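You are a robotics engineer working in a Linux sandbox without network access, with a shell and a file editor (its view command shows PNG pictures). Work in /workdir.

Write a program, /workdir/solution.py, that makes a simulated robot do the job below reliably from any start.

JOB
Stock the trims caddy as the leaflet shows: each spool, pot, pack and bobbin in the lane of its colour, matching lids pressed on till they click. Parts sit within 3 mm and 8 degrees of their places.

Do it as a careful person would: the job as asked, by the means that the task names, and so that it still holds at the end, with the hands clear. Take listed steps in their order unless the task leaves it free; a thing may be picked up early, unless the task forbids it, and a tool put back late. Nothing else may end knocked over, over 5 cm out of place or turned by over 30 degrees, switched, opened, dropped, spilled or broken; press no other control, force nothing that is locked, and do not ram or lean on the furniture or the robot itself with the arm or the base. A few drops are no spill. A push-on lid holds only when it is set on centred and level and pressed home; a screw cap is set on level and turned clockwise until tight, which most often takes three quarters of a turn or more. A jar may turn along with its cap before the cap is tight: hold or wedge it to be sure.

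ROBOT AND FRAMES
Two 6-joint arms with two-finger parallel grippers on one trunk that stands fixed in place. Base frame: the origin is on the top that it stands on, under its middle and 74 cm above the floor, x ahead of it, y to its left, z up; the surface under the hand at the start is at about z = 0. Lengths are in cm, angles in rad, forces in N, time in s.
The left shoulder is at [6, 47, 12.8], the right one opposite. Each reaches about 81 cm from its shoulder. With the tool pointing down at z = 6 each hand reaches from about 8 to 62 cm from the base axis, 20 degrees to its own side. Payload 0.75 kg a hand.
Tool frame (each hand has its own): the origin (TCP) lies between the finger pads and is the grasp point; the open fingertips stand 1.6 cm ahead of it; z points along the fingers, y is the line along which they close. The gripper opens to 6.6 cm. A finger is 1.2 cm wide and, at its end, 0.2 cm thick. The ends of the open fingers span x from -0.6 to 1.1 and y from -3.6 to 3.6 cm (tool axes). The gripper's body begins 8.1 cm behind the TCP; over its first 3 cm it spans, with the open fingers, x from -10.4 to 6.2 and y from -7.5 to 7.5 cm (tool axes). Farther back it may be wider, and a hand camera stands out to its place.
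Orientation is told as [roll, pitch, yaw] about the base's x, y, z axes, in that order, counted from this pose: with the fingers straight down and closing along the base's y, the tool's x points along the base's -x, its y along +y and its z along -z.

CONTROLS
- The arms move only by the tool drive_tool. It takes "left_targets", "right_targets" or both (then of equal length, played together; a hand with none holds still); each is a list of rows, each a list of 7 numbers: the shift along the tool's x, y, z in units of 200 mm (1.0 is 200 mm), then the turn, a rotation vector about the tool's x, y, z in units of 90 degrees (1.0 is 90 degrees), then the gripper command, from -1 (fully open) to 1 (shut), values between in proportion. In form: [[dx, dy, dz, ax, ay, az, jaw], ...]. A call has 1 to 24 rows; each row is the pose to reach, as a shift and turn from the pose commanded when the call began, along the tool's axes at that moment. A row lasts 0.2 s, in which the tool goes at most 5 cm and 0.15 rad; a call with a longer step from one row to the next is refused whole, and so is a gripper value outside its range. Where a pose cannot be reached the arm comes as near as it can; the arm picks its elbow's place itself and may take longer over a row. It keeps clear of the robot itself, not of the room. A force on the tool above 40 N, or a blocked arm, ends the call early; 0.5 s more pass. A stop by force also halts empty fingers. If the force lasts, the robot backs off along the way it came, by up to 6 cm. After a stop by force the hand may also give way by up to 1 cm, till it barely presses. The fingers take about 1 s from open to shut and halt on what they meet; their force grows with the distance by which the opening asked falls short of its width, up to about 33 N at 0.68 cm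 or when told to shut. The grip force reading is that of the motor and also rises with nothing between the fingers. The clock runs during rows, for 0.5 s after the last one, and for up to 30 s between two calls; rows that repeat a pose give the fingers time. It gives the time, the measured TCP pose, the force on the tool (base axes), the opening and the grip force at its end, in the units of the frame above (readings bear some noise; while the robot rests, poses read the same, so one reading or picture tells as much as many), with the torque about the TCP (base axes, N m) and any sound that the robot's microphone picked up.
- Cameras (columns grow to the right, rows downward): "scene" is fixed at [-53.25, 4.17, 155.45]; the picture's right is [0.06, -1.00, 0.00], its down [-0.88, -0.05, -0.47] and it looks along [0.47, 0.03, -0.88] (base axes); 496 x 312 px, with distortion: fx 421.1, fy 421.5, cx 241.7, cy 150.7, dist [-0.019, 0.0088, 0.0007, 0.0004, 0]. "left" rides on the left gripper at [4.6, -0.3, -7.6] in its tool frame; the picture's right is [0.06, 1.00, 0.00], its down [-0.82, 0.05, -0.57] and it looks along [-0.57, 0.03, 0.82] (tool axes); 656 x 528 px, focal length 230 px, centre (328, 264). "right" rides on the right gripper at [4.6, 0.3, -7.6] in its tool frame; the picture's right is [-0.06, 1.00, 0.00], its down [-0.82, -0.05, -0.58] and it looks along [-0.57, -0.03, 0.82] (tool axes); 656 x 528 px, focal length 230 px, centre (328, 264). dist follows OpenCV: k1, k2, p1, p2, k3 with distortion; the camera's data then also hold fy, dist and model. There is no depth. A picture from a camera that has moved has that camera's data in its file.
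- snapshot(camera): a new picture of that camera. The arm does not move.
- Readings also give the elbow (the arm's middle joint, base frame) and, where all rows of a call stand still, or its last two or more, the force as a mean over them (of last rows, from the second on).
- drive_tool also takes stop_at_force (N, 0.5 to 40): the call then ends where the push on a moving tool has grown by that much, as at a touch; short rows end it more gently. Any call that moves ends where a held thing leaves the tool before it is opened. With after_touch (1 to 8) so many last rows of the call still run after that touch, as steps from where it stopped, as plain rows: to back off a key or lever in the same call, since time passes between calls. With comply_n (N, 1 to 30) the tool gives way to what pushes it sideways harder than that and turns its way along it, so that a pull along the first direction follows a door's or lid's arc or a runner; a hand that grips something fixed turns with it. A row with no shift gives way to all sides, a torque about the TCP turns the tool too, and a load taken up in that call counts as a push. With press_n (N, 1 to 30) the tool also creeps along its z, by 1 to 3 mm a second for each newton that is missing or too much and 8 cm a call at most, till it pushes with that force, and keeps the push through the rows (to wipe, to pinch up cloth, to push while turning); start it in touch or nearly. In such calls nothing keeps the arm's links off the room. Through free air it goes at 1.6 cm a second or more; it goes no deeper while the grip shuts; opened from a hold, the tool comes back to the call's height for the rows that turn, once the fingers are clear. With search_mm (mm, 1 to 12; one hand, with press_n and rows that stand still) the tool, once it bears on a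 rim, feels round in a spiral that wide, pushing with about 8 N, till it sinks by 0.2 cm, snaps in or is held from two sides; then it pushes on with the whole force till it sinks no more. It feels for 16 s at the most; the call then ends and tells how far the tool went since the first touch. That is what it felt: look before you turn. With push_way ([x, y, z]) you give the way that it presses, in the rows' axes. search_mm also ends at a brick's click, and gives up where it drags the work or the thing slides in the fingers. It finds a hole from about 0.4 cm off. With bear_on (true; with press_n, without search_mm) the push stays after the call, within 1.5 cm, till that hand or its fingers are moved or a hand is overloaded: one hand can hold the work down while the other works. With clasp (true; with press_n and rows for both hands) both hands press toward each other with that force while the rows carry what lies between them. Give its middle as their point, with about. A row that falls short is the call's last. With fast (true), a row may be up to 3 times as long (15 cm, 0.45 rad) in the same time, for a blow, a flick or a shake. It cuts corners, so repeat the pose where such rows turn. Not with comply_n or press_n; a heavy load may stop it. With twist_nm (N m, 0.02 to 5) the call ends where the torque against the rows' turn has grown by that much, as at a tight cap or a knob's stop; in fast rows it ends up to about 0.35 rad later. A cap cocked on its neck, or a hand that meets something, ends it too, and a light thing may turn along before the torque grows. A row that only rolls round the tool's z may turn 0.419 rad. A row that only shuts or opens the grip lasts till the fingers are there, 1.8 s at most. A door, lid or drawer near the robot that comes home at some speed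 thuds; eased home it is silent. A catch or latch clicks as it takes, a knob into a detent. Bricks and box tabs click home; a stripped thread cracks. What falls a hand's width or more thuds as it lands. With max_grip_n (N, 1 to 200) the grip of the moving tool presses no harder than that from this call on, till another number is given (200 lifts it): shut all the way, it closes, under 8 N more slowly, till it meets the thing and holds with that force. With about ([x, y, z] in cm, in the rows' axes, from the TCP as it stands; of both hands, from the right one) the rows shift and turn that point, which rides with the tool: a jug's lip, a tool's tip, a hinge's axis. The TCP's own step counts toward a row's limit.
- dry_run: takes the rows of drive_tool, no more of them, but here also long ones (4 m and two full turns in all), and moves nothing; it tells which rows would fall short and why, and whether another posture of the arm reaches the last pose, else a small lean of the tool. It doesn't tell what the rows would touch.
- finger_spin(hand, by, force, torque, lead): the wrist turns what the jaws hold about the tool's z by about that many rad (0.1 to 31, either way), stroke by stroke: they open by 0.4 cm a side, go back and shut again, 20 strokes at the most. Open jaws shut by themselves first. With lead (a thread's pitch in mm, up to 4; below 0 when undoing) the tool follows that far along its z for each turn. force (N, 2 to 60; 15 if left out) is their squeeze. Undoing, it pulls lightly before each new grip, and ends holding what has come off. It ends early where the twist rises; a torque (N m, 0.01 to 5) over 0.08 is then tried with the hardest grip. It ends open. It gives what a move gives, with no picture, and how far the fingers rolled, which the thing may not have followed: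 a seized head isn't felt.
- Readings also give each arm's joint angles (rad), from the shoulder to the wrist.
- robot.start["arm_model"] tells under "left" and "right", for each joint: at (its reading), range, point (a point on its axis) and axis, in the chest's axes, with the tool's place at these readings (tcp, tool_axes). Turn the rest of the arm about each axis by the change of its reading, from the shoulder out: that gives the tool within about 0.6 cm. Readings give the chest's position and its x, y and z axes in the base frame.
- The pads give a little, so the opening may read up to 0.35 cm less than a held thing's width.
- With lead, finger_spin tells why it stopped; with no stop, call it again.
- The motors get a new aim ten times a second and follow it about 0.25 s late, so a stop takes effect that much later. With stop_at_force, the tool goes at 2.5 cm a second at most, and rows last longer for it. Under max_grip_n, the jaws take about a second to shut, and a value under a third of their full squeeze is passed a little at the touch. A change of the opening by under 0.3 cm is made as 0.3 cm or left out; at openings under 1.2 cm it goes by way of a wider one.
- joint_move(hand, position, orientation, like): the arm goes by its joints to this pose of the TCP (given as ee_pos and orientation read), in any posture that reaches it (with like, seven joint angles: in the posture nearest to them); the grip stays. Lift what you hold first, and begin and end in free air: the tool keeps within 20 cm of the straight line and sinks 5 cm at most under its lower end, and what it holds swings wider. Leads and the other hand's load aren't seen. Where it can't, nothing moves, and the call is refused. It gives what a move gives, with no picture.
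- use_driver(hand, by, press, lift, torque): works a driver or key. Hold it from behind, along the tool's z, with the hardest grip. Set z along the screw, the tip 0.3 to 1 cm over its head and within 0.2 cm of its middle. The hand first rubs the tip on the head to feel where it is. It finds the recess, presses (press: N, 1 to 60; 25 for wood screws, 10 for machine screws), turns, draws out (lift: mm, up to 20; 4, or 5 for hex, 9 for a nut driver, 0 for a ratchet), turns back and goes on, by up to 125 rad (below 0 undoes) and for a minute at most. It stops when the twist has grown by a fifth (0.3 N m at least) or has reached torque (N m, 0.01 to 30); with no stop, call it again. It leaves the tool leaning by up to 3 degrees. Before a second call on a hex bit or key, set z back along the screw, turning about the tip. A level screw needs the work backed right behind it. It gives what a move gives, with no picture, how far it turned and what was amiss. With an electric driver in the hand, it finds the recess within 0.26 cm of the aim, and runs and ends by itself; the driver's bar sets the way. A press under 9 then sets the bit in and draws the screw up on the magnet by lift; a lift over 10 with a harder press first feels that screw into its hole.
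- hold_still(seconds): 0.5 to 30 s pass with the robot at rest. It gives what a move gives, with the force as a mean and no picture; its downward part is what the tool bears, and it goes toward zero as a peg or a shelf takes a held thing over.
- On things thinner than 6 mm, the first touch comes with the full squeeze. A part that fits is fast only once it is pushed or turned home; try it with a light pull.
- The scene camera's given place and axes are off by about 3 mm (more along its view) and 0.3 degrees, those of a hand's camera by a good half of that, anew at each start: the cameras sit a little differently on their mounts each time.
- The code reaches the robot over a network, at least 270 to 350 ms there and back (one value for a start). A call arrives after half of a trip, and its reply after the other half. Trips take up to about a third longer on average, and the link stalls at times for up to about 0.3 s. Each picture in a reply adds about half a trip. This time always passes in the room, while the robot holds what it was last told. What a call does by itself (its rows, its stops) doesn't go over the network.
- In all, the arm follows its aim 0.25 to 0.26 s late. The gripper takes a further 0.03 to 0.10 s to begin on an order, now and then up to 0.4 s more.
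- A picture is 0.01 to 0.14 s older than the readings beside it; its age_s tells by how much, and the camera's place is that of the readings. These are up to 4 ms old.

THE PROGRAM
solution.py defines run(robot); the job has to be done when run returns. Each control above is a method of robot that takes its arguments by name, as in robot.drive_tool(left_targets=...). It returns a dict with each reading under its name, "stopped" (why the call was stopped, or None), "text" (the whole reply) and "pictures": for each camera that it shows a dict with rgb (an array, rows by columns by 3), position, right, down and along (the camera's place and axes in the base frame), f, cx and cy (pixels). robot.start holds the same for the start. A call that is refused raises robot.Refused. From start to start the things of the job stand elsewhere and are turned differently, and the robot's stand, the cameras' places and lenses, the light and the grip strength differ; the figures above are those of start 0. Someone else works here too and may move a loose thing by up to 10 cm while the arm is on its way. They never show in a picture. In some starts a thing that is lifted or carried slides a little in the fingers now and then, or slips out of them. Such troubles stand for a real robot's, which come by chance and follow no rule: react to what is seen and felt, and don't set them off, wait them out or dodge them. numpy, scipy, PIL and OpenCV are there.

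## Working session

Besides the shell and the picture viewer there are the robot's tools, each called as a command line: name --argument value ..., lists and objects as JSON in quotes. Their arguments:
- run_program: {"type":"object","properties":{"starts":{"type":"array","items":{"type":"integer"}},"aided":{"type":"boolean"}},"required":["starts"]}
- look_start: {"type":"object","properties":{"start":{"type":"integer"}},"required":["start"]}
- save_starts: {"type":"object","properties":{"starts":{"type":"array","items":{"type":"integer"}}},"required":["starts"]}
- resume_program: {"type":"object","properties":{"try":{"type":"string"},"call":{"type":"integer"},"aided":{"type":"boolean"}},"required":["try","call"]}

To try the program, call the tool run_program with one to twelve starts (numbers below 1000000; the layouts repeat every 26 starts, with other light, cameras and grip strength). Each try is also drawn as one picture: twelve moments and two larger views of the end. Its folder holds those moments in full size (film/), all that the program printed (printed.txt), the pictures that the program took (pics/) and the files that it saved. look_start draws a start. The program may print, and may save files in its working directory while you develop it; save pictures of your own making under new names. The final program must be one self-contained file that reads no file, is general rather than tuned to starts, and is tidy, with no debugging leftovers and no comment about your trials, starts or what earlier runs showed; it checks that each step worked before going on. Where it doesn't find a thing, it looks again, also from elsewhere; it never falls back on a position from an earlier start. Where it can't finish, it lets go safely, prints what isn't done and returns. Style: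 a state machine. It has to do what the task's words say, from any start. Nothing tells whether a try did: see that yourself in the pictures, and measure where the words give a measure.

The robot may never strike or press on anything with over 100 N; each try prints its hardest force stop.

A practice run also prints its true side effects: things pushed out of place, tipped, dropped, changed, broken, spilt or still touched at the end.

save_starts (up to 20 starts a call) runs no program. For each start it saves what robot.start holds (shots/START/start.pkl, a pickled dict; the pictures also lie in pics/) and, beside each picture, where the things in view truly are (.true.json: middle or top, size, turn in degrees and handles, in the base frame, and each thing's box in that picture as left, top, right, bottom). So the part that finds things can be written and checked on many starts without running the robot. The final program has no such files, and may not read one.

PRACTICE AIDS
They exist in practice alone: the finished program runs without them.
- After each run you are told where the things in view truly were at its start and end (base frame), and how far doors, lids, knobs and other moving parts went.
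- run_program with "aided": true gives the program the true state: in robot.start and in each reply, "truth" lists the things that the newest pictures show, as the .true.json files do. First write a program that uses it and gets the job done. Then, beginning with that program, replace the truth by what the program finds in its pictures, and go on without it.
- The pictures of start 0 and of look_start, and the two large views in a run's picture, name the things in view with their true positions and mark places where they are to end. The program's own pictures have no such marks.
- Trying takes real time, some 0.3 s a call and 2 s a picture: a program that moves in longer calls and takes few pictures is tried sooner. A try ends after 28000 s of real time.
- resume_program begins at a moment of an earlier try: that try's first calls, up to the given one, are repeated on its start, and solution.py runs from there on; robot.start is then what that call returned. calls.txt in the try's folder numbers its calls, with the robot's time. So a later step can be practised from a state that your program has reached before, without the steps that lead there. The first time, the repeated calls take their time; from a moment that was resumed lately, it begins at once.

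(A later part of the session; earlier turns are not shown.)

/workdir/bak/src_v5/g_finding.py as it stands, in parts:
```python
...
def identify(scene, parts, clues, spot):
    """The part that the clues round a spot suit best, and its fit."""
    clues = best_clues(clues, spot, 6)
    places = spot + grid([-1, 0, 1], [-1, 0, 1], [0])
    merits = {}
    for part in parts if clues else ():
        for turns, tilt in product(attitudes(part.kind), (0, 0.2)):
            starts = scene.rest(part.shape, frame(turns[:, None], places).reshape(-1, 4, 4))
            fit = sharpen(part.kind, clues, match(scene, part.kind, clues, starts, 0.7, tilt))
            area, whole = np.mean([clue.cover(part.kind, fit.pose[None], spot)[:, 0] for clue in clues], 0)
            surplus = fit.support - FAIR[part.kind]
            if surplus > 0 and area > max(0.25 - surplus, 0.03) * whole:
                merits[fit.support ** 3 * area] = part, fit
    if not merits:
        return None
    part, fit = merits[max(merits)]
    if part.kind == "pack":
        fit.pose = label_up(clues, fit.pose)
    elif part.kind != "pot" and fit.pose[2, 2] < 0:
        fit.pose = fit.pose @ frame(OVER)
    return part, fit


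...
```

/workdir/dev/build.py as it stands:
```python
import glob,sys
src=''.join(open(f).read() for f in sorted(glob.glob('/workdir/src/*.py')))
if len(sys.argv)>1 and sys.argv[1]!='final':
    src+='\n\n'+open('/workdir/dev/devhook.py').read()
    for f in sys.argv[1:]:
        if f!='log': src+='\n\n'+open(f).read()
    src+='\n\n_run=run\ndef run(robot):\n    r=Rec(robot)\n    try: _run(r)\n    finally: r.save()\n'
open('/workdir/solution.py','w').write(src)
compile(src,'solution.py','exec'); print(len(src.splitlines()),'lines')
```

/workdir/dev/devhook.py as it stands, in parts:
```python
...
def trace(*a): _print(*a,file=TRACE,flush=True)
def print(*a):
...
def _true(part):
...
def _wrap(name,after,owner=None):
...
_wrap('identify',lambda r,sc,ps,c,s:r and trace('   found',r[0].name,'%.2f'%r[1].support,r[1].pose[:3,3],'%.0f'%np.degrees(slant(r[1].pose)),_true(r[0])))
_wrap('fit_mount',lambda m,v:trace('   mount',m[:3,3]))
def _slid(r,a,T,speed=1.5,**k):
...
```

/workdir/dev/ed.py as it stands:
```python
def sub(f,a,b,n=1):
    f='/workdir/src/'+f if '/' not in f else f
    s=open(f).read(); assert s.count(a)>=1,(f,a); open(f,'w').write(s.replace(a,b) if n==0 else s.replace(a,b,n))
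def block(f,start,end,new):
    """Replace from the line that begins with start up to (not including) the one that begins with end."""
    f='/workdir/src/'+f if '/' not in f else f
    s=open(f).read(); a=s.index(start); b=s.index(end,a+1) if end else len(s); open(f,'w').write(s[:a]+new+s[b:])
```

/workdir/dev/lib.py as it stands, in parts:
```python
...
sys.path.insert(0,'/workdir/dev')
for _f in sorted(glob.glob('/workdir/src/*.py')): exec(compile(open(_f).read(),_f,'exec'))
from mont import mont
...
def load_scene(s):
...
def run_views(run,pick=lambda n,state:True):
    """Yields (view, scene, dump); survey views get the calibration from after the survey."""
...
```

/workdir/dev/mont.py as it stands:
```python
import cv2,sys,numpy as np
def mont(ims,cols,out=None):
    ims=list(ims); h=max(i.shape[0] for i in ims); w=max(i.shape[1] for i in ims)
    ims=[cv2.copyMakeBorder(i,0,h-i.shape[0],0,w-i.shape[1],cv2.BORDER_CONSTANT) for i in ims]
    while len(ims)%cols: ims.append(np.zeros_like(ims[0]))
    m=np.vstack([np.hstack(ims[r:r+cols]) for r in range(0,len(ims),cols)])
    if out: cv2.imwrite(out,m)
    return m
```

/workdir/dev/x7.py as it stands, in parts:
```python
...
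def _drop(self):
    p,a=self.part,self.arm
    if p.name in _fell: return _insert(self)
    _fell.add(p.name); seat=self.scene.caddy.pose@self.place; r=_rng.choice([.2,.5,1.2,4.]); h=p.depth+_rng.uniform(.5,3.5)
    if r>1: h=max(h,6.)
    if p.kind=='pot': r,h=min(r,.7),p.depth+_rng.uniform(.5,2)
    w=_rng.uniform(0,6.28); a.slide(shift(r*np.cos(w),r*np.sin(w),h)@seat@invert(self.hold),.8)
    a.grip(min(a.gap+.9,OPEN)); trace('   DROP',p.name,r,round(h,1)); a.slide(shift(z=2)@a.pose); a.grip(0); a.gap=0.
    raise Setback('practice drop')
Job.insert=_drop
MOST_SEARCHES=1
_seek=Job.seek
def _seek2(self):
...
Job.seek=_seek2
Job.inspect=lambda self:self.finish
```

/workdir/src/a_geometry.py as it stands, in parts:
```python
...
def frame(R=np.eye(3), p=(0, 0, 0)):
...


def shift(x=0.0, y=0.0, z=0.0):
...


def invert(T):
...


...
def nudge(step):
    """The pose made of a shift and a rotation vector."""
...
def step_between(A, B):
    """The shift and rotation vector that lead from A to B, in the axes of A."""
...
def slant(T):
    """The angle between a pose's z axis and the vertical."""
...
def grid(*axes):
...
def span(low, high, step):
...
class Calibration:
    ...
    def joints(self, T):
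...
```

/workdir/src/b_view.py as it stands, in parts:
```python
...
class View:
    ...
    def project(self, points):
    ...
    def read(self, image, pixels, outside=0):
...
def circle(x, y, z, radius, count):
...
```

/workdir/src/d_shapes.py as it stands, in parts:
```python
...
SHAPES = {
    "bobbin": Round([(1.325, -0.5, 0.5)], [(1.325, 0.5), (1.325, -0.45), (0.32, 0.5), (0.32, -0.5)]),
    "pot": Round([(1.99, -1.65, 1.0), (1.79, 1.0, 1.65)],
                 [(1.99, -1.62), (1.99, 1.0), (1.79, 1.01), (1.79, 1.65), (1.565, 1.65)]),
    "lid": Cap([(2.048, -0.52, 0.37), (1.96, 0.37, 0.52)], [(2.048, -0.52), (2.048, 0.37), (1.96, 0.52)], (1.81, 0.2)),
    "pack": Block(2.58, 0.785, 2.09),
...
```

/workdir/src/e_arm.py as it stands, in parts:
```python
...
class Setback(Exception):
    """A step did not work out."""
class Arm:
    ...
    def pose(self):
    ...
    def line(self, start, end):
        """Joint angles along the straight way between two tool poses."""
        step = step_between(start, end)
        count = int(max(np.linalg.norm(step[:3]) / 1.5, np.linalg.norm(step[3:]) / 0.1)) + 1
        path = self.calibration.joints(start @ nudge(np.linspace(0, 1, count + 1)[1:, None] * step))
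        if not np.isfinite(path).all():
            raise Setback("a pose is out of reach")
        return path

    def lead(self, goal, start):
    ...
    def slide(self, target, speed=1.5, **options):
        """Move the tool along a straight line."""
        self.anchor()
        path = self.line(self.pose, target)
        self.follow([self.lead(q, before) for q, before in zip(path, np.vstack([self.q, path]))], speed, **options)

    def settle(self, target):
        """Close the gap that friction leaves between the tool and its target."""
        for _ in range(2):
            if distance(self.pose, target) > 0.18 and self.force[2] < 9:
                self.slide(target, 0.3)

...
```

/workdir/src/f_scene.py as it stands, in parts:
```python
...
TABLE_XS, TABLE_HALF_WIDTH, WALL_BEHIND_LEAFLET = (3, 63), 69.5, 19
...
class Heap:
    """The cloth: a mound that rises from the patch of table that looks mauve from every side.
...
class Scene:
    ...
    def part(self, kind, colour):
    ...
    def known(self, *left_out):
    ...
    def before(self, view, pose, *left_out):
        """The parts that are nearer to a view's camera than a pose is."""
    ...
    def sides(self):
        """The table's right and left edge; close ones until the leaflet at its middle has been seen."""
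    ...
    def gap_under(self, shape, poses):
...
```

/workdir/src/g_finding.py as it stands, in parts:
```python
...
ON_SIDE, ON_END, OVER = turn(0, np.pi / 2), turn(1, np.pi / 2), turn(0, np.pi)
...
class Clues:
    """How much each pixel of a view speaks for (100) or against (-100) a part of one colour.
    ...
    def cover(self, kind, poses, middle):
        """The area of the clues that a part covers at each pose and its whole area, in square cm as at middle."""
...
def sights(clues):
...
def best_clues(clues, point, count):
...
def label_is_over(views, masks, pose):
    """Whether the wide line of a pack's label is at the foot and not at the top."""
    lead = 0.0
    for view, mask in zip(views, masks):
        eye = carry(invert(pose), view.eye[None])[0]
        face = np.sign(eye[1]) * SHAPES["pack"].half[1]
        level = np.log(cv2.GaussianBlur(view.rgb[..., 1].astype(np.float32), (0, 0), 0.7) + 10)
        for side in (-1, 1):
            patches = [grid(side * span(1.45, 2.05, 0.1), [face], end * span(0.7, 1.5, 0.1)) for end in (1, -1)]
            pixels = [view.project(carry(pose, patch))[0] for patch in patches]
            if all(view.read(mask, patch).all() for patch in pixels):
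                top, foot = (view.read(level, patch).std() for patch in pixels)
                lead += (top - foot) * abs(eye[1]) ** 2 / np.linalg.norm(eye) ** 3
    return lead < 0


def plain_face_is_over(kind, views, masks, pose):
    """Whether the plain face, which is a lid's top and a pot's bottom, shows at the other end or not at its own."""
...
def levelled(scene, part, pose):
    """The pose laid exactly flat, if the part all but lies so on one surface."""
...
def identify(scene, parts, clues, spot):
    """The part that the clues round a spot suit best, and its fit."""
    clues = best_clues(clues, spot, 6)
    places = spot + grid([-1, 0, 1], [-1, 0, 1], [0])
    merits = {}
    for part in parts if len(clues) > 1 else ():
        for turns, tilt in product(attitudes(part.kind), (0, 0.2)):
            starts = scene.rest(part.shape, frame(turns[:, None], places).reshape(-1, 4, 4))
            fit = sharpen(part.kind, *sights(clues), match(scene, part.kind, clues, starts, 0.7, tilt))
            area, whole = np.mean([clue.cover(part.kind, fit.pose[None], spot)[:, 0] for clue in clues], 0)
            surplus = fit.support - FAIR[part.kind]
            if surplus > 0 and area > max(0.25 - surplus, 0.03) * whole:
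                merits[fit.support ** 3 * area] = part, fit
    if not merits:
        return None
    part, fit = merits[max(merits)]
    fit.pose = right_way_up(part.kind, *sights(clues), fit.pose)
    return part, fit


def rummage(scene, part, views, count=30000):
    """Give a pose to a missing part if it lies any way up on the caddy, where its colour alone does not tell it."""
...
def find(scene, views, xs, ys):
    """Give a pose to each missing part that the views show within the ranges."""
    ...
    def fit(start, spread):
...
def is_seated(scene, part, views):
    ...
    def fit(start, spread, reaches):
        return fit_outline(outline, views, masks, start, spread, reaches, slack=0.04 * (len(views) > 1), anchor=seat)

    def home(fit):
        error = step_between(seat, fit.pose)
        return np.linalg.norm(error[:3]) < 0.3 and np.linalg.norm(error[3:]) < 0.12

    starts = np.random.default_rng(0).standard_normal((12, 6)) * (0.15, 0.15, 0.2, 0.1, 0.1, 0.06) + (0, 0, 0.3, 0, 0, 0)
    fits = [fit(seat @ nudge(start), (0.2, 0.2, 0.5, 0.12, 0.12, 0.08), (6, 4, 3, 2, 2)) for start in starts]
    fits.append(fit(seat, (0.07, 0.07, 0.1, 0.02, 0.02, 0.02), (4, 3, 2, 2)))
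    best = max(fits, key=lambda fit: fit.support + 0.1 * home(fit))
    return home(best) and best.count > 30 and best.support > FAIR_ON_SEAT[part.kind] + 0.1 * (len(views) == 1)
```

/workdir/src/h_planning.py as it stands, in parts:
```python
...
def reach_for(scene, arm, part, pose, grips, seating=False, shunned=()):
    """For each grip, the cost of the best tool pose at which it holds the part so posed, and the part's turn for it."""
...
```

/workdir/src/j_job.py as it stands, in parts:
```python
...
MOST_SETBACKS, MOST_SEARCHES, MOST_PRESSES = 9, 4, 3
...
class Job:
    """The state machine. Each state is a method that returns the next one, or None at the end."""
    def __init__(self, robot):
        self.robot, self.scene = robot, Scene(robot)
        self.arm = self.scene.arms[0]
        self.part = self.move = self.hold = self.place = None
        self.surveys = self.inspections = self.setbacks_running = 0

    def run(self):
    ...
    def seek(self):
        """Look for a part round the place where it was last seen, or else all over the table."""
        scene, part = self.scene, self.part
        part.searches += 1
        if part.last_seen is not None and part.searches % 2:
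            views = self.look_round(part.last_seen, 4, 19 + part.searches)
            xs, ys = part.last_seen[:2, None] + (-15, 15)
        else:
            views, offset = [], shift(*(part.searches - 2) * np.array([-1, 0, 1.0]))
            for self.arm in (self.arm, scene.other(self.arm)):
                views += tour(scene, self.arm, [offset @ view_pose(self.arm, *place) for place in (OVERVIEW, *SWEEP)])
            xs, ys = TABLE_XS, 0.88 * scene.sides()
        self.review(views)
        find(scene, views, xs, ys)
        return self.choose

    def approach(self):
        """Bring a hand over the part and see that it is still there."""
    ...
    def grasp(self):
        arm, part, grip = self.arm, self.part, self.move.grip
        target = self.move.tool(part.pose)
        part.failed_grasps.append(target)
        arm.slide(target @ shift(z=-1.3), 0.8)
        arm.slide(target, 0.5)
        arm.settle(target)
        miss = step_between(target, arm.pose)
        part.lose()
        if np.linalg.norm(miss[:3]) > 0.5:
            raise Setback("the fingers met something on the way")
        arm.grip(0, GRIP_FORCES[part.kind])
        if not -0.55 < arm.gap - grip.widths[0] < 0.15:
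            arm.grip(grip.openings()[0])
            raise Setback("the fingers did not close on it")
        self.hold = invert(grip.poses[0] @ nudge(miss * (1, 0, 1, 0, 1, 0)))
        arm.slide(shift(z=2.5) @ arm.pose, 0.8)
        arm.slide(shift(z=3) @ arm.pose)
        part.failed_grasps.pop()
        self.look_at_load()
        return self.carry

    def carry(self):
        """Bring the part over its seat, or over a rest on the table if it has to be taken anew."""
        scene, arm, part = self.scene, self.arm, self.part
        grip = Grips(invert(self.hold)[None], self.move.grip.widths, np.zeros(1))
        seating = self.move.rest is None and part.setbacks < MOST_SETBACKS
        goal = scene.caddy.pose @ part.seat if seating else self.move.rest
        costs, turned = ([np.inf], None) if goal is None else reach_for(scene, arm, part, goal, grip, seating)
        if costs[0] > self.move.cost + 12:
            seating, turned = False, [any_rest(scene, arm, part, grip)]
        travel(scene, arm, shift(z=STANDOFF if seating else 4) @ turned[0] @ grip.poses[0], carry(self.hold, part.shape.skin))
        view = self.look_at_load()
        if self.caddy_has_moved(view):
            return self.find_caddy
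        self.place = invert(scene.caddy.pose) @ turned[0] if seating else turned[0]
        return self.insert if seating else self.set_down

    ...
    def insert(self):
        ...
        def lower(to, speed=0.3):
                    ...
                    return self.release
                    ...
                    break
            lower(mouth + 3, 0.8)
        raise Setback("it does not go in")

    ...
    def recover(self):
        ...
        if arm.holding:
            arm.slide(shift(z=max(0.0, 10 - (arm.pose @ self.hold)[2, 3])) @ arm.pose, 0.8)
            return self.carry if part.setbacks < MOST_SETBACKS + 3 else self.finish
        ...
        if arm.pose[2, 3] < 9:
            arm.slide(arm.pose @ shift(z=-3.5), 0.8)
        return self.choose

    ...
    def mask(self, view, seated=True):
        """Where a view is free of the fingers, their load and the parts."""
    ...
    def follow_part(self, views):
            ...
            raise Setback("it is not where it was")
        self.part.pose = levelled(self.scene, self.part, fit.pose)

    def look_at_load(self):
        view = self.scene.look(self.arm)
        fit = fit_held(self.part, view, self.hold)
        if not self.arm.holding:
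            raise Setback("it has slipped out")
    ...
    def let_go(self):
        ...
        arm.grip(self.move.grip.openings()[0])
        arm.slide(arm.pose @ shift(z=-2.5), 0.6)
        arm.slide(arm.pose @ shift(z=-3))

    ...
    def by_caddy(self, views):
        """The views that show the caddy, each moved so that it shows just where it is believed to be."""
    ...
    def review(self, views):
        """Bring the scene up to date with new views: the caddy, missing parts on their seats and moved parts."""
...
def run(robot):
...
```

```bash
cd /workdir; cat > /tmp/e1.py <<'E'
exec(open('/workdir/dev/ed.py').read())
sub('e_arm.py','''        """Joint angles along the straight way between two tool poses."""
        step = step_between(start, end)
        count = int(max(np.linalg.norm(step[:3]) / 1.5, np.linalg.norm(step[3:]) / 0.1)) + 1
        path = self.calibration.joints(start @ nudge(np.linspace(0, 1, count + 1)[1:, None] * step))
        if not np.isfinite(path).all():
            raise Setback("a pose is out of reach")
        return path
''','''        """Joint angles along the straight way between two tool poses; NaN where it is out of reach."""
        step = step_between(start, end)
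        count = int(max(np.linalg.norm(step[:3]) / 1.5, np.linalg.norm(step[3:]) / 0.1)) + 1
        return self.calibration.joints(start @ nudge(np.linspace(0, 1, count + 1)[1:, None] * step))
''')
sub('e_arm.py','''        path = self.line(self.pose, target)
''','''        path = self.line(self.pose, target)
        if not np.isfinite(path).all():
            raise Setback("a pose is out of reach")
''')
sub('e_arm.py','''    def settle(self, target):''','''    def withdraw(self, target, speed=1.5):
        """Move the tool as far toward a target as the arm reaches."""
        path = self.line(self.pose, target)
        reached = np.isfinite(path).all(1).cumprod().sum()
        if reached == len(path) or reached > 1:
            self.slide(target if reached == len(path) else self.calibration.pose(path[reached - 2]), speed)

    def settle(self, target):''')
sub('j_job.py','''        arm.slide(shift(z=2.5) @ arm.pose, 0.8)
        arm.slide(shift(z=3) @ arm.pose)
''','''        self.patience = min(part.setbacks + 3, MOST_SETBACKS)
        arm.slide(shift(z=2.5) @ arm.pose, 0.8)
        arm.withdraw(shift(z=3) @ arm.pose)
''')
sub('j_job.py','''        self.surveys = self.inspections = self.setbacks_running = 0''','''        self.surveys = self.inspections = self.setbacks_running = self.patience = 0''')
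sub('j_job.py','''        seating = self.move.rest is None and part.setbacks < MOST_SETBACKS
        goal = scene.caddy.pose @ part.seat if seating else self.move.rest
        costs, turned = ([np.inf], None) if goal is None else reach_for(scene, arm, part, goal, grip, seating)
        if costs[0] > self.move.cost + 12:
''','''        seating = self.move.rest is None
        costs, turned = reach_for(scene, arm, part, scene.caddy.pose @ part.seat if seating else self.move.rest, grip, seating)
        if costs[0] > self.move.cost + 12 or part.setbacks >= self.patience:
''')
sub('j_job.py','''            lower(mouth + 3, 0.8)
''','''            arm.withdraw(shift(z=mouth + 3) @ seat @ invert(self.hold), 0.8)
''')
sub('j_job.py','''            arm.slide(shift(z=max(0.0, 10''','''            arm.withdraw(shift(z=max(0.0, 10''')
sub('j_job.py','''            arm.slide(arm.pose @ shift(z=-3.5), 0.8)''','''            arm.withdraw(arm.pose @ shift(z=-3.5), 0.8)''')
sub('j_job.py','''        arm.slide(arm.pose @ shift(z=-2.5), 0.6)
        arm.slide(arm.pose @ shift(z=-3))''','''        arm.withdraw(arm.pose @ shift(z=-2.5), 0.6)
        arm.withdraw(arm.pose @ shift(z=-3))''')
sub('j_job.py','''        self.review(views)
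        find(scene, views, xs, ys)
''','''        self.review(views)
        if part.pose is None and part.last_seen is not None and np.linalg.norm(part.last_seen - scene.caddy.pose[:3, 3]) < 20:
            rummage(scene, part, self.by_caddy(views))
        find(scene, views, xs, ys)
''')
sub('j_job.py','''        self.part.pose = levelled(self.scene, self.part, fit.pose)
''','''        self.part.pose = levelled(self.scene, self.part, fit.pose)
        masks = [view.mask(self.scene.before(view, fit.pose, self.part)) for view in views]
        if self.part.kind in ("lid", "pot") and plain_face_is_over(self.part.kind, views, masks, fit.pose):
            self.part.pose = self.part.pose @ frame(OVER)
            raise Setback("it lies the other way up")
''')
sub('/workdir/dev/x7.py',"a.slide(shift(z=2)@a.pose)","a.withdraw(shift(z=2)@a.pose)")
sub('/workdir/dev/x7.py',"MOST_SEARCHES=1\n","")
block('/workdir/dev/x7.py',"_seek=Job.seek","Job.inspect","")
sub('/workdir/dev/devhook.py',"_wrap('fit_mount'","_wrap('rummage',lambda r,sc,p,v:trace('   rummage',len(v),p.pose is not None and (p.pose[:3,3].round(1),round(np.degrees(slant(p.pose)))),_true(p)))\n_wrap('fit_mount'")
E
python /tmp/e1.py; grep -n "\.line(" src/*.py; cat dev/t_find2.py; (python dev/t_find.py 0 1 3 4 6 2>&1 | tail -8 &  python dev/t_find.py 9 15 17 22 24 2>&1 | tail -8; wait)
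```

```text
src/e_arm.py:129:        path = self.line(self.pose, target)
src/e_arm.py:136:        path = self.line(self.pose, target)
exec(open('/workdir/dev/lib.py').read())
_id=identify; sup={}
def identify(*a):
    r=_id(*a)
    if r: sup.setdefault(r[0].name,[]).append(round(float(r[1].support),2))
    return r
for run in sys.argv[1:]:
    R=list(run_views(run,lambda n,s:s=='survey')); vs=[r[0] for r in R]; sc=R[-1][1]; T={}
    for v in vs: T.update(v.truth)
    c=T['trims caddy']; W=sc.caddy.pose@invert(frame(turn(2,np.radians(c['yaw'])),c['centre'][:2]+[1.8]))
    for p in sc.parts: p.pose=None
    sc.cloth=Heap(vs); t=time.time(); sup.clear(); find(sc,vs,TABLE_XS,sc.sides()*.88); out=[]
    for p in sc.parts:
        tr=T.get(NAMES[p.kind]%p.colour)
        if p.pose is None: out.append(p.name+' MISSING %s'%(tr and tr['centre'])); continue
        e=p.pose[:3,3]-carry(W,np.array([tr['centre']]))[0]; dt=np.degrees(slant(p.pose))-tr['tilt']
        if abs(e).max()>.45 or abs(dt)>3.5 or max(sup[p.name])<FAIR[p.kind]+.1: out.append('%s %s %d/%d %s'%(p.name,e.round(1),np.degrees(slant(p.pose)),tr['tilt'],sup[p.name]))
    print(run,round(time.time()-t),'s','; '.join(out))
    d=dict(R[-1][2],parts=[(p.pose,False) for p in sc.parts]); pickle.dump((d,sc.cloth.__dict__),open(f'dev/seat/{run}.scene','wb'))
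0 20 s black bobbin MISSING
1 24 s black pot [ 0.  -0.  -0.5] 18/20 [0.64]
3 20 s 
4 20 s 
6 21 s 
9 27 s white pot [ 6.2  5.6 -0.3] 67/0 [0.52, 0.52, 0.59]
15 23 s white pot [ 0.  -0.2 -0. ] 13/18 [0.44]
17 27 s white pack [ 28.2 -25.8   0.2] 78/13 [0.58, 0.55, 0.67]
22 31 s 
24 19 s 
```

```bash
cd /workdir; cat dev/t_find.py; cat src/i_survey.py
```

```text
exec(open('/workdir/dev/lib.py').read())
_id=identify; sup={}
def identify(*a):
    r=_id(*a)
    if r: sup.setdefault(r[0].name,[]).append(round(float(r[1].support),2))
    return r
for s in map(int,sys.argv[1:]):
    sc,vs,T=load_scene(s); t=time.time(); sup.clear(); find(sc,vs,TABLE_XS,sc.sides()*.88); out=[]
    for p in sc.parts:
        c,tr=T[p.kind,p.colour]
        if p.pose is None: out.append(p.name+' MISSING'); continue
        e=p.pose[:3,3]-c; dt=np.degrees(slant(p.pose))-tr['tilt']
        if abs(e).max()>.45 or abs(dt)>3.5 or max(sup[p.name])<FAIR[p.kind]+.1: out.append('%s %s %d/%d %s'%(p.name,e.round(1),np.degrees(slant(p.pose)),tr['tilt'],sup[p.name]))
    C=sc.cloth.cells; print(s,round(time.time()-t),'s','; '.join(out))
    pickle.dump(dict(poses=[p.pose for p in sc.parts]),open('dev/parts%d.pkl'%s,'wb'))


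# ---------------------------------------------------------------- surveying the table

# Views are listed for the left arm as x, y, z, yaw and lean, and mirrored for the right one.
PARKED = (33, 42, 21, 0, 0)
OVERVIEW = (31, 10, 21, 0, 0)
ROUND_CADDY = ((2, 4, 15, -1.3, 0.17), (-6, 2, 14, -0.44, 0.52), (0, 9, 16, 0.44, 0), (0, 6, 12, -1.92, 0.35))
SWEEP = ((19, 14, 20, 0, 0), (17, 24, 15, -0.9, -0.1), (28, 36, 18, 0, 0), (36, 20, 21, 0, 0), (44, 15, 21, 0, 0.26),
         (47, 28, 21, 0, 0.26), (46, 41, 21, 0, 0.2), (34, 42, 18, 1.3, 0), (33, 29, 19, -1.3, 0))
CADDY_XS, CADDY_YS = (10, 48), (-26, 26)


def view_pose(arm, x, y, z, yaw, lean):
    side = np.sign(arm.shoulder[1])
    return frame(aim(yaw * side, lean), (x, y * side, z))


def park(scene, arm):
    if distance(arm.pose, view_pose(arm, *PARKED)) > 3:
        arm.opening = OPEN
        travel(scene, arm, view_pose(arm, *PARKED))


def tour(scene, arm, poses):
    """Views from those of the poses that the arm can get to."""
    park(scene, scene.other(arm))
    arm.opening, views = OPEN, []
    for pose in poses:
        try:
            travel(scene, arm, pose)
            views.append(scene.look(arm))
        except Setback:
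            continue
    return views


def search_caddy(view, mask):
    """A caddy found afresh in a view and its fit, if it shows there."""
    caddy = Caddy()
    fit = caddy.sight(view, mask, caddy.search([view], [mask], CADDY_XS, CADDY_YS), 1.2)
    caddy.pose = caddy.lay(*fit.pose[:2, 3], heading(fit.pose))
    return (caddy, fit) if fit.support > 0.38 and fit.count > 150 else None


def first_views(scene, arm, offset):
    """Views of the caddy from several sides and of the arm's half of the table."""
    views = tour(scene, arm, [shift(*offset) @ view_pose(arm, *OVERVIEW)])
    if not views:
        raise Setback("the middle of the table cannot be seen")
    middle = scene.caddy.search(views, [views[0].mask()], CADDY_XS, CADDY_YS)[:2, 3]
    views += tour(scene, arm, [shift(*middle) @ view_pose(arm, *place) for place in ROUND_CADDY]
                  + [shift(*offset) @ view_pose(arm, *place) for place in SWEEP])
    arm.mount = fit_mount(views)
    return views


def caddy_sightings(views):
    """Calibrate an arm on the caddy. If that is moved between two views, it counts as a new landmark."""
    sightings, caddy = [], None
    for index, view in enumerate(views):
        view.locate()
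        mask = view.mask()
        fit = caddy and caddy.sight(view, mask, caddy.pose, 0.8 if len(sightings) < 4 else 0.35)
        if not fit or (fit.support < 0.3 and fit.count > 100):
            caddy, fit = search_caddy(view, mask) or (caddy, None)
        if fit and fit.support > 0.35 and fit.count > 40:
            sightings.append(Sighting.of(view, caddy, fit))
            if index < 5:
                calibrate(sightings)
    if len(sightings) < 3:
        raise Setback("the caddy cannot be made out")
    calibrate(sightings)
    return sightings


def board_sightings(views):
    for view in views:
        view.locate()
    board, masks = Board(), [view.mask() for view in views]
    board.pose = board.search(views, masks, (22, 46), np.sign(views[0].arm.shoulder[1]) * np.array([12, 46]))
    fits = [board.sight(view, mask, board.pose, 0.35) for view, mask in zip(views, masks)]
    return [Sighting.of(view, board, fit) for view, fit in zip(views, fits) if fit.support > 0.3 and fit.count > 40]


def survey(scene, offset):
    """Calibrate both arms and find everything on the table."""
    views, on_caddy, on_boards = [], [], []
    for arm in scene.arms:
        own = first_views(scene, arm, offset)
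        on_caddy += caddy_sightings(own)
        on_boards += board_sightings(own[-len(SWEEP):])
        views += own
    for earlier, later in zip(on_caddy, on_caddy[1:]):
        change = step_between(earlier.landmark.pose, later.landmark.pose)
        if np.linalg.norm(change[:3]) < 2.2 and abs(change[5]) < 0.1:
            later.landmark = earlier.landmark
    calibrate(on_caddy + on_boards)
    for view in views:
        view.locate()
    scene.caddy, scene.boards = on_caddy[-1].landmark, list({sighting.landmark: None for sighting in on_boards})
    scene.cloth = Heap(views)
    scene.leaflet.pose = scene.leaflet.search(views, [view.mask() for view in views], (40, 62), (-18, 18))
    find(scene, views, TABLE_XS, 0.88 * scene.sides())
```

```bash
cd /workdir; cat > dev/t_fd.py <<'E'
exec(open('/workdir/dev/lib.py').read())
s=int(sys.argv[1]); col=sys.argv[2]; sc,vs,T=load_scene(s); _id=identify
def identify(sc,parts,clues,spot):
    r=_id(sc,parts,clues,spot)
    if r and r[0].colour==col:
        cl=best_clues(clues,spot,6); a,w=np.mean([c.cover(r[0].kind,r[1].pose[None],spot)[:,0] for c in cl],0)
        print(r[0].name,spot,'%.2f/%d views %d area %.2f'%(r[1].support,r[1].count,len(cl),a/w),r[1].pose[:3,3],round(np.degrees(slant(r[1].pose))),'true',T[r[0].kind,col][0],'caddy',carry(invert(sc.caddy.pose),r[1].pose[None,:3,3])[0],'gap %.2f'%sc.gap_under(r[0].shape,r[1].pose))
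    elif parts and parts[0].colour==col: print('   none',spot,len(best_clues(clues,spot,6)))
    return r
find(sc,vs,TABLE_XS,sc.sides()*.88); print(T['bobbin',col][0])
E
(python dev/t_fd.py 9 white > /tmp/a.txt & python dev/t_fd.py 17 white > /tmp/b.txt; wait); python dev/t_fd.py 0 black; cat /tmp/a.txt /tmp/b.txt | grep -v none
```

```text
black spool [42.6  37.81  5.6 ] 0.87/814 views 6 area 0.80 [42.61 37.87  3.79] 0 true [42.5  37.81  3.7 ] caddy [15.68 27.82  1.99] gap 0.08
black lid [ 31.2  -19.75   1.6 ] 0.76/848 views 6 area 0.64 [ 30.95 -19.95   1.41] 1 true [ 31.01 -19.83   1.3 ] caddy [  6.85 -30.5   -0.39] gap 0.07
black pack [17.4  29.41  1.6 ] 0.85/750 views 5 area 0.88 [18.7  30.05  2.91] 0 true [18.62 29.92  2.9 ] caddy [-7.82 18.84  1.11] gap 0.03
black pot [ 41.4  -28.15   1.6 ] 0.57/544 views 6 area 0.61 [ 42.07 -27.83   2.34] 3 true [ 42.13 -27.59   2.5 ] caddy [ 18.34 -37.83   0.54] gap -0.19
   none [ 61.2  -12.56   6.4 ] 6
   none [ 63.   -15.56   4.8 ] 6
   none [  7.2  -22.75   0.8 ] 1
   none [41.4  66.59  3.2 ] 2
   none [16.8  58.79  0.8 ] 3
   none [42.6  69.59  1.6 ] 3
   none [61.8  69.59  6.4 ] 3
   none [40.8  62.99  6.4 ] 2
   none [ 63.   -19.16   4.8 ] 6
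   none [33.  56.4  0.8] 4
   none [20.4  58.19  0.8 ] 4
   none [47.4  69.59  6.4 ] 3
   none [37.2  59.39  0.8 ] 3
[  6.92 -22.72   0.5 ]
white spool [25.2  21.84  2.4 ] 0.75/722 views 6 area 0.74 [25.12 21.74  3.81] 0 true [25.11 21.66  3.7 ] caddy [-21.09  -8.63   2.01] gap 0.11
white pot [ 47.4  -24.33   3.2 ] 0.52/1277 views 6 area 0.80 [ 47.6  -24.73   2.45] 0 true [ 47.72 -24.51   2.5 ] caddy [25.02 14.56  0.65] gap -0.01
white lid [ 36.6  -20.14   2.4 ] 0.67/830 views 6 area 0.84 [ 36.91 -20.45   1.47] 3 true [ 37.04 -20.32   1.3 ] caddy [20.91  3.81 -0.33] gap 0.04
white pack [33.6  42.22  3.2 ] 0.78/857 views 6 area 0.53 [33.06 44.    1.49] 84 true [32.98 43.92  1.4 ] caddy [-43.47  -1.03  -0.31] gap 0.09
white bobbin [ 24.   -35.73   1.6 ] 0.72/183 views 2 area 0.92 [ 23.94 -36.26   1.46] 2 true [ 24.25 -36.37   1.3 ] caddy [36.91 -8.93 -0.34] gap 0.12
white pot [ 50.4  -25.53   0.8 ] 0.52/1255 views 6 area 0.81 [ 47.6  -24.72   2.49] 0 true [ 47.72 -24.51   2.5 ] caddy [25.01 14.55  0.69] gap 0.03
white pot [ 52.2  -18.34   0.8 ] 0.59/174 views 6 area 0.03 [ 53.95 -18.93   2.22] 67 true [ 47.72 -24.51   2.5 ] caddy [19.13 20.82  0.42] gap -0.25
[ 24.25 -36.37   1.3 ]
white lid [ 34.2  -17.67   2.4 ] 0.72/845 views 6 area 0.84 [ 34.6  -18.26   1.47] 1 true [ 34.59 -18.25   1.3 ] caddy [-14.99  13.86  -0.33] gap 0.13
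white spool [40.2 26.7  4. ] 0.56/678 views 6 area 0.69 [40.53 27.38  3.93] 2 true [40.69 27.19  3.7 ] caddy [  3.8  -28.15   2.13] gap 0.19
white pot [ 45.   -41.06   4.  ] 0.62/1262 views 6 area 0.66 [ 44.8  -41.04   2.11] 15 true [ 44.79 -40.95   2.1 ] caddy [-35.59  27.96   0.31] gap -0.00
white bobbin [ 24.6  -38.66   1.6 ] 0.78/542 views 6 area 0.81 [ 24.17 -38.08   1.51] 1 true [ 24.21 -38.16   1.3 ] caddy [-16.46  36.22  -0.29] gap 0.18
white pack [24.6  42.29  4.  ] 0.58/550 views 4 area 0.56 [24.69 41.75  2.67] 12 true [24.92 41.63  2.6 ] caddy [ 24.81 -32.12   0.87] gap 0.08
white pack [24.   38.69  6.4 ] 0.55/460 views 3 area 0.58 [24.61 41.66  2.77] 12 true [24.92 41.63  2.6 ] caddy [ 24.83 -32.     0.97] gap 0.17
white pack [49.8  15.31  4.8 ] 0.67/199 views 6 area 0.03 [53.11 15.86  2.76] 78 true [24.92 41.63  2.6 ] caddy [-12.95 -24.9    0.96] gap -0.31
[ 24.21 -38.16   1.3 ]
```

```bash
cd /workdir; cat > /tmp/e1.py <<'E'
exec(open('/workdir/dev/ed.py').read())
sub('g_finding.py','for part in parts if len(clues) > 1 else ():','for part in parts if clues else ():')
sub('g_finding.py','area > max(0.25 - surplus, 0.03) * whole','area > (max(0.3 - surplus, 0.15) if len(clues) > 1 else 0.6) * whole')
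E
python /tmp/e1.py; (python dev/t_find.py 0 1 3 4 6 2>&1 | tail -8 &  python dev/t_find.py 9 15 17 22 24 2>&1 | tail -8; wait); (python dev/t_find2.py 019_start21 019_start23 019_start27 019_start29 019_start33 019_start46 020_start31 020_start34 & python dev/t_find2.py 020_start36 020_start38 020_start40 020_start42 020_start44 020_start45 020_start48 020_start51; wait)
```

```text
0 21 s 
1 27 s black pot [ 0.  -0.  -0.5] 18/20 [0.64]
3 23 s 
4 23 s 
6 23 s 
9 32 s 
15 26 s white pot [ 0.  -0.2 -0. ] 13/18 [0.44]
17 30 s 
22 34 s 
24 22 s 
019_start21 33 s 
019_start23 23 s 
019_start27 22 s 
019_start29 25 s pink bobbin MISSING [21.6, -21.4, 1.2]
019_start33 27 s 
019_start46 24 s black pot [ 0.2 -0.  -0.5] 0/0 [0.6]
020_start31 24 s pink bobbin [ 0.  -0.  -0.1] 21/36 [0.5]; black pot [ 0.1  0.  -0.5] 14/17 [0.68]; pink pack [-0.   0.1 -0.1] 179/0 [0.64]
020_start34 25 s pink lid [ 0.1  0.  -0.1] 19/19 [0.51]
020_start36 22 s 
020_start38 24 s 
020_start40 28 s 
020_start42 24 s 
020_start44 24 s black pot [-0.1  0.1 -0.5] 18/20 [0.71]
020_start45 38 s 
020_start48 22 s 
020_start51 26 s black pot [ 0.3  0.2 -0.6] 0/0 [0.69]
```

```bash
cd /workdir; sed -i "s#glob.glob('/workdir/src/\*.py')#glob.glob(os.environ.get('SRC','/workdir/src')+'/*.py')#" dev/lib.py; SRC=/workdir/bak/src_v5 python dev/t_find2.py 019_start29 020_start31; grep -n "pink bobbin" runs/019_start29/trace.txt | head -5; grep -n "pink pack\|pink bobbin" runs/020_start31/trace.txt | head -12
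```

```text
019_start29 20 s pink bobbin MISSING [21.6, -21.4, 1.2]
020_start31 19 s pink bobbin [ 0.  -0.  -0.1] 21/36 [0.5]; pink pack [-0.   0.1 -0.1] 179/0 [0.64]
64:[67 138s] seek pink bobbin true at [21.6, -21.4, 1.2]|35
93:   seated? pink bobbin [70, 72, 78, 80, 91, 93, 99, 101] False true at [21.6, -21.4, 1.2]|35
94:   found pink bobbin 0.75 [ 21.28 -21.11   1.05] 36 true at [21.6, -21.4, 1.2]|35
123:[136 304s] approach pink bobbin true at [21.6, -21.4, 1.2]|35
130:>>> pink bobbin: the fingers did not close on it
55:   found pink bobbin 0.61 [ 27.75 -16.68   1.03] 28 true at [26.5, -16.6, 1.2]|36
58:   found pink pack 0.65 [25.15 41.09  2.77] 1 true at [24.1, 41.0, 2.9]|0
97:[97 217s] approach pink bobbin true at [26.5, -16.6, 1.2]|36
129:   seated? pink bobbin [131] True true seat [-0.  0.  0.]|0
130:>>> pink bobbin: in place
372:[356 667s] approach pink pack true at [24.1, 41.0, 2.9]|0
395:   seated? pink pack [380] True true seat [-0.   0.1  0. ]|0
396:>>> pink pack: in place
522:   seated? pink bobbin [479, 482, 485, 487] True true seat [-0.  0.  0.]|0
528:   seated? pink pack [479, 482, 485, 487] True true seat [-0.   0.1  0. ]|0
```

```bash
cd /workdir; cat > dev/t_label.py <<'E'
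exec(open('/workdir/dev/lib.py').read())
import multiprocessing as mp
def leads(views,masks,pose):
    out=[]
    for view, mask in zip(views, masks):
        eye = carry(invert(pose), view.eye[None])[0]
        face = np.sign(eye[1]) * SHAPES["pack"].half[1]
        level = np.log(cv2.GaussianBlur(view.rgb[..., 1].astype(np.float32), (0, 0), 0.7) + 10)
        for side in (-1, 1):
            patches = [grid(side * span(1.45, 2.05, 0.1), [face], end * span(0.7, 1.5, 0.1)) for end in (1, -1)]
            pixels = [view.project(carry(pose, patch))[0] for patch in patches]
            if all(view.read(mask, patch).all() for patch in pixels):
                top, foot = (view.read(level, patch).std() for patch in pixels)
                out.append((top,foot,abs(eye[1]) ** 2 / np.linalg.norm(eye) ** 3))
    return np.array(out).reshape(-1,3)
def one(run):
    R=list(run_views(run,lambda n,s:s in('survey','approach'))); S=[r for r in R if r[2]['state']=='survey']; vs=[r[0] for r in S]; sc=S[-1][1]; out=[]
    sc.cloth=Heap(vs)
    for i,p in enumerate(sc.parts):
        if p.kind!='pack' or p.pose is None: continue
        cl=best_clues([Clues(v,p.colour,sc,sc.known(p)) for v in vs],p.pose[:3,3],6); L=leads(*sights(cl),p.pose); w=L[:,2].sum()+1e-9
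        s='%s %s tilt %d: %.3f w %.3f'%(run[-2:],p.colour,np.degrees(slant(p.pose)),(L[:,0]-L[:,1])@L[:,2]/w,w)
        A=[r for r in R if r[2]['state']=='approach' and r[2]['part']==i][:2]
        if len(A)==2:
            q=A[1][1].parts[i]; V=[a[0] for a in A]; L=leads(V,[v.mask(A[1][1].before(v,q.pose,q)) for v in V],q.pose); w=L[:,2].sum()+1e-9; s+=' | close %.3f w %.3f'%((L[:,0]-L[:,1])@L[:,2]/w,w)
        out.append(s)
    return '   '.join(out)
with mp.get_context('fork').Pool(2) as P: print('\n'.join(P.map(one,sys.argv[1:],1)))
E
python dev/t_label.py $(cd runs; ls -d 019* 020*) | sed 's/tilt //g; s/ | close/|/g'
```

```text
21 black 0: 0.120 w 0.034| 0.055 w 0.000   21 pink 80: 0.134 w 0.222| 0.194 w 0.264   21 white 0: 0.052 w 0.109| 0.118 w 0.019
23 black 0: 0.294 w 0.050| 0.007 w 0.000   23 pink 0: 0.051 w 0.030| 0.058 w 0.019   23 white 0: 0.045 w 0.006| 0.091 w 0.019
27 black 0: 0.221 w 0.026| 0.398 w 0.020   27 pink 0: 0.103 w 0.012| 0.152 w 0.020   27 white 0: 0.154 w 0.057| 0.169 w 0.020
29 black 89: 0.297 w 0.180| 0.375 w 0.251   29 pink 0: 0.091 w 0.101| 0.010 w 0.000   29 white 0: 0.090 w 0.102| 0.018 w 0.000
33 black 0: 0.244 w 0.046| 0.006 w 0.000   33 pink 0: 0.091 w 0.070| 0.002 w 0.000   33 white 0: 0.071 w 0.016| 0.045 w 0.003
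46 black 0: 0.216 w 0.095| 0.029 w 0.000   46 pink 0: 0.069 w 0.014| 0.008 w 0.000   46 white 89: 0.167 w 0.205| 0.226 w 0.232
31 black 11: 0.093 w 0.038| 0.032 w 0.000   31 pink 0: 0.080 w 0.036| -0.004 w 0.000   31 white 0: 0.073 w 0.026| 0.037 w 0.000
34 black 0: 0.125 w 0.109| 0.058 w 0.000   34 pink 0: 0.063 w 0.070| 0.005 w 0.000   34 white 0: 0.065 w 0.038| -0.004 w 0.000
36 black 11: 0.168 w 0.018| 0.046 w 0.000   36 pink 0: 0.049 w 0.013| -0.003 w 0.000   36 white 0: 0.114 w 0.043| 0.096 w 0.000
38 black 0: 0.264 w 0.069| 0.060 w 0.000   38 pink 0: 0.090 w 0.065| 0.017 w 0.000   38 white 0: 0.105 w 0.081| 0.004 w 0.000
40 black 0: 0.141 w 0.062| 0.083 w 0.000   40 pink 0: 0.007 w 0.009| -0.005 w 0.000   40 white 0: 0.062 w 0.044| 0.033 w 0.000
42 black 0: 0.086 w 0.015| 0.251 w 0.018   42 pink 0: 0.039 w 0.027| 0.124 w 0.046   42 white 0: 0.047 w 0.011| 0.113 w 0.045
44 black 0: 0.290 w 0.039| 0.059 w 0.000   44 pink 0: 0.090 w 0.090| 0.006 w 0.000   44 white 0: 0.103 w 0.067| -0.015 w 0.000
45 black 0: 0.253 w 0.033| 0.268 w 0.019   45 pink 0: 0.018 w 0.029| -0.033 w 0.000   45 white 0: 0.042 w 0.076| 0.014 w 0.000
48 black 0: 0.247 w 0.097| 0.054 w 0.000   48 pink 0: 0.041 w 0.036| 0.065 w 0.047   48 white 89: 0.114 w 0.166| 0.120 w 0.260
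51 black 0: 0.373 w 0.090| 0.064 w 0.000   51 pink 0: 0.077 w 0.033| 0.096 w 0.019   51 white 0: 0.099 w 0.074| 0.022 w 0.000
```

```bash
cd /workdir; cat > /tmp/e1.py <<'E'
exec(open('/workdir/dev/ed.py').read())
sub('g_finding.py','''    """Whether the wide line of a pack's label is at the foot and not at the top."""
    lead = 0.0''','''    """Whether the wide line of a pack's label clearly shows at the foot and not at the top."""
    lead = 0.0005''')
sub('g_finding.py','lead += (top - foot) *','lead += (top - foot + 0.025) *')
E
python /tmp/e1.py; python dev/t_seat2.py $(cd runs; ls -d 019* 020* 021*) | tail -12; cat dev/x7.py; python dev/build.py log dev/x7.py; python -c "import ast;ast.parse(open('solution.py').read())"
```

```text
019_start21 335 release white lid true True [ 0.1 -0.   0. ] 0 0.46/150 down 0.40 [ 0. -0.  0. -0. -0.  0.]
020_start40 101 release black bobbin true True [-0.2  0.1  0. ] 0 0.38/90 down 0.35 [-1.  1. -1.  8.  2. -0.]
020_start45 325 release pink lid true True [-0.  -0.   0.2] 0 0.45/140 down 0.40 [-1.  0.  0. -0. -0. -0.]
021_start28 329 seek black pot true False [-0.2 -0.1  0.8] 30 0.44/670 down 0.35 [-2. -2.  6.  5. -7.  0.]
021_start28 766 release pink lid true False [-0.3 -0.   0.7] 0 0.64/138 down 0.56 [ 2.  1. -6.  0. -2. -0.]
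[(('ins', True, True), 192), (('rel', False, False), 4), (('rel', False, True), 1), (('rel', True, False), 3), (('rel', True, True), 259), (('see', False, False), 147), (('see', False, True), 1), (('see', True, True), 10)]
# practice: let each part fall once near its seat, to exercise the recovery
_rng=np.random.default_rng(); _fell=set(); _insert=Job.insert
def _drop(self):
    p,a=self.part,self.arm
    if p.name in _fell: return _insert(self)
    _fell.add(p.name); seat=self.scene.caddy.pose@self.place; r=_rng.choice([.2,.5,1.2,4.]); h=p.depth+_rng.uniform(.5,3.5)
    if r>1: h=max(h,6.)
    if p.kind=='pot': r,h=min(r,.7),p.depth+_rng.uniform(.5,2)
    w=_rng.uniform(0,6.28); a.slide(shift(r*np.cos(w),r*np.sin(w),h)@seat@invert(self.hold),.8)
    a.grip(min(a.gap+.9,OPEN)); trace('   DROP',p.name,r,round(h,1)); a.withdraw(shift(z=2)@a.pose); a.grip(0); a.gap=0.
    raise Setback('practice drop')
Job.insert=_drop
Job.inspect=lambda self:self.finish
2281 lines
```

```bash
cd /workdir; cat > /tmp/e1.py <<'E'
exec(open('/workdir/dev/ed.py').read())
sub('g_finding.py','''    fits = [fit(seat @ nudge(start),''','''    starts = np.vstack([starts, np.c_[np.zeros((8, 2)), np.full(8, 0.7), circle(0, 0, 0, 0.45, 8)[:, :3]]])
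    fits = [fit(seat @ nudge(start),''')
E
python /tmp/e1.py; (python dev/t_seat2.py $(cd runs; ls -d 019* 021*) | tail -6 & python dev/t_seat2.py $(cd runs; ls -d 020*) | tail -6; wait); python dev/build.py log dev/x7.py
```

```text
020_start40 101 release black bobbin true True [-0.2  0.1  0. ] 0 0.38/90 down 0.35 [-1.  1. -1.  8.  2. -0.]
020_start45 325 release pink lid true True [-0.  -0.   0.2] 0 0.45/140 down 0.40 [-1.  0.  0. -0. -0. -0.]
[(('ins', True, True), 120), (('rel', True, False), 2), (('rel', True, True), 147), (('see', False, False), 4), (('see', True, True), 1)]
019_start21 335 release white lid true True [ 0.1 -0.   0. ] 0 0.46/150 down 0.40 [ 0. -0.  0. -0. -0.  0.]
021_start28 766 release pink lid true False [-0.3 -0.   0.7] 0 0.64/138 down 0.56 [ 2.  1. -6.  0. -2. -0.]
[(('ins', True, True), 72), (('rel', False, False), 4), (('rel', False, True), 1), (('rel', True, False), 1), (('rel', True, True), 112), (('see', False, False), 144), (('see', True, True), 9)]
2282 lines
```

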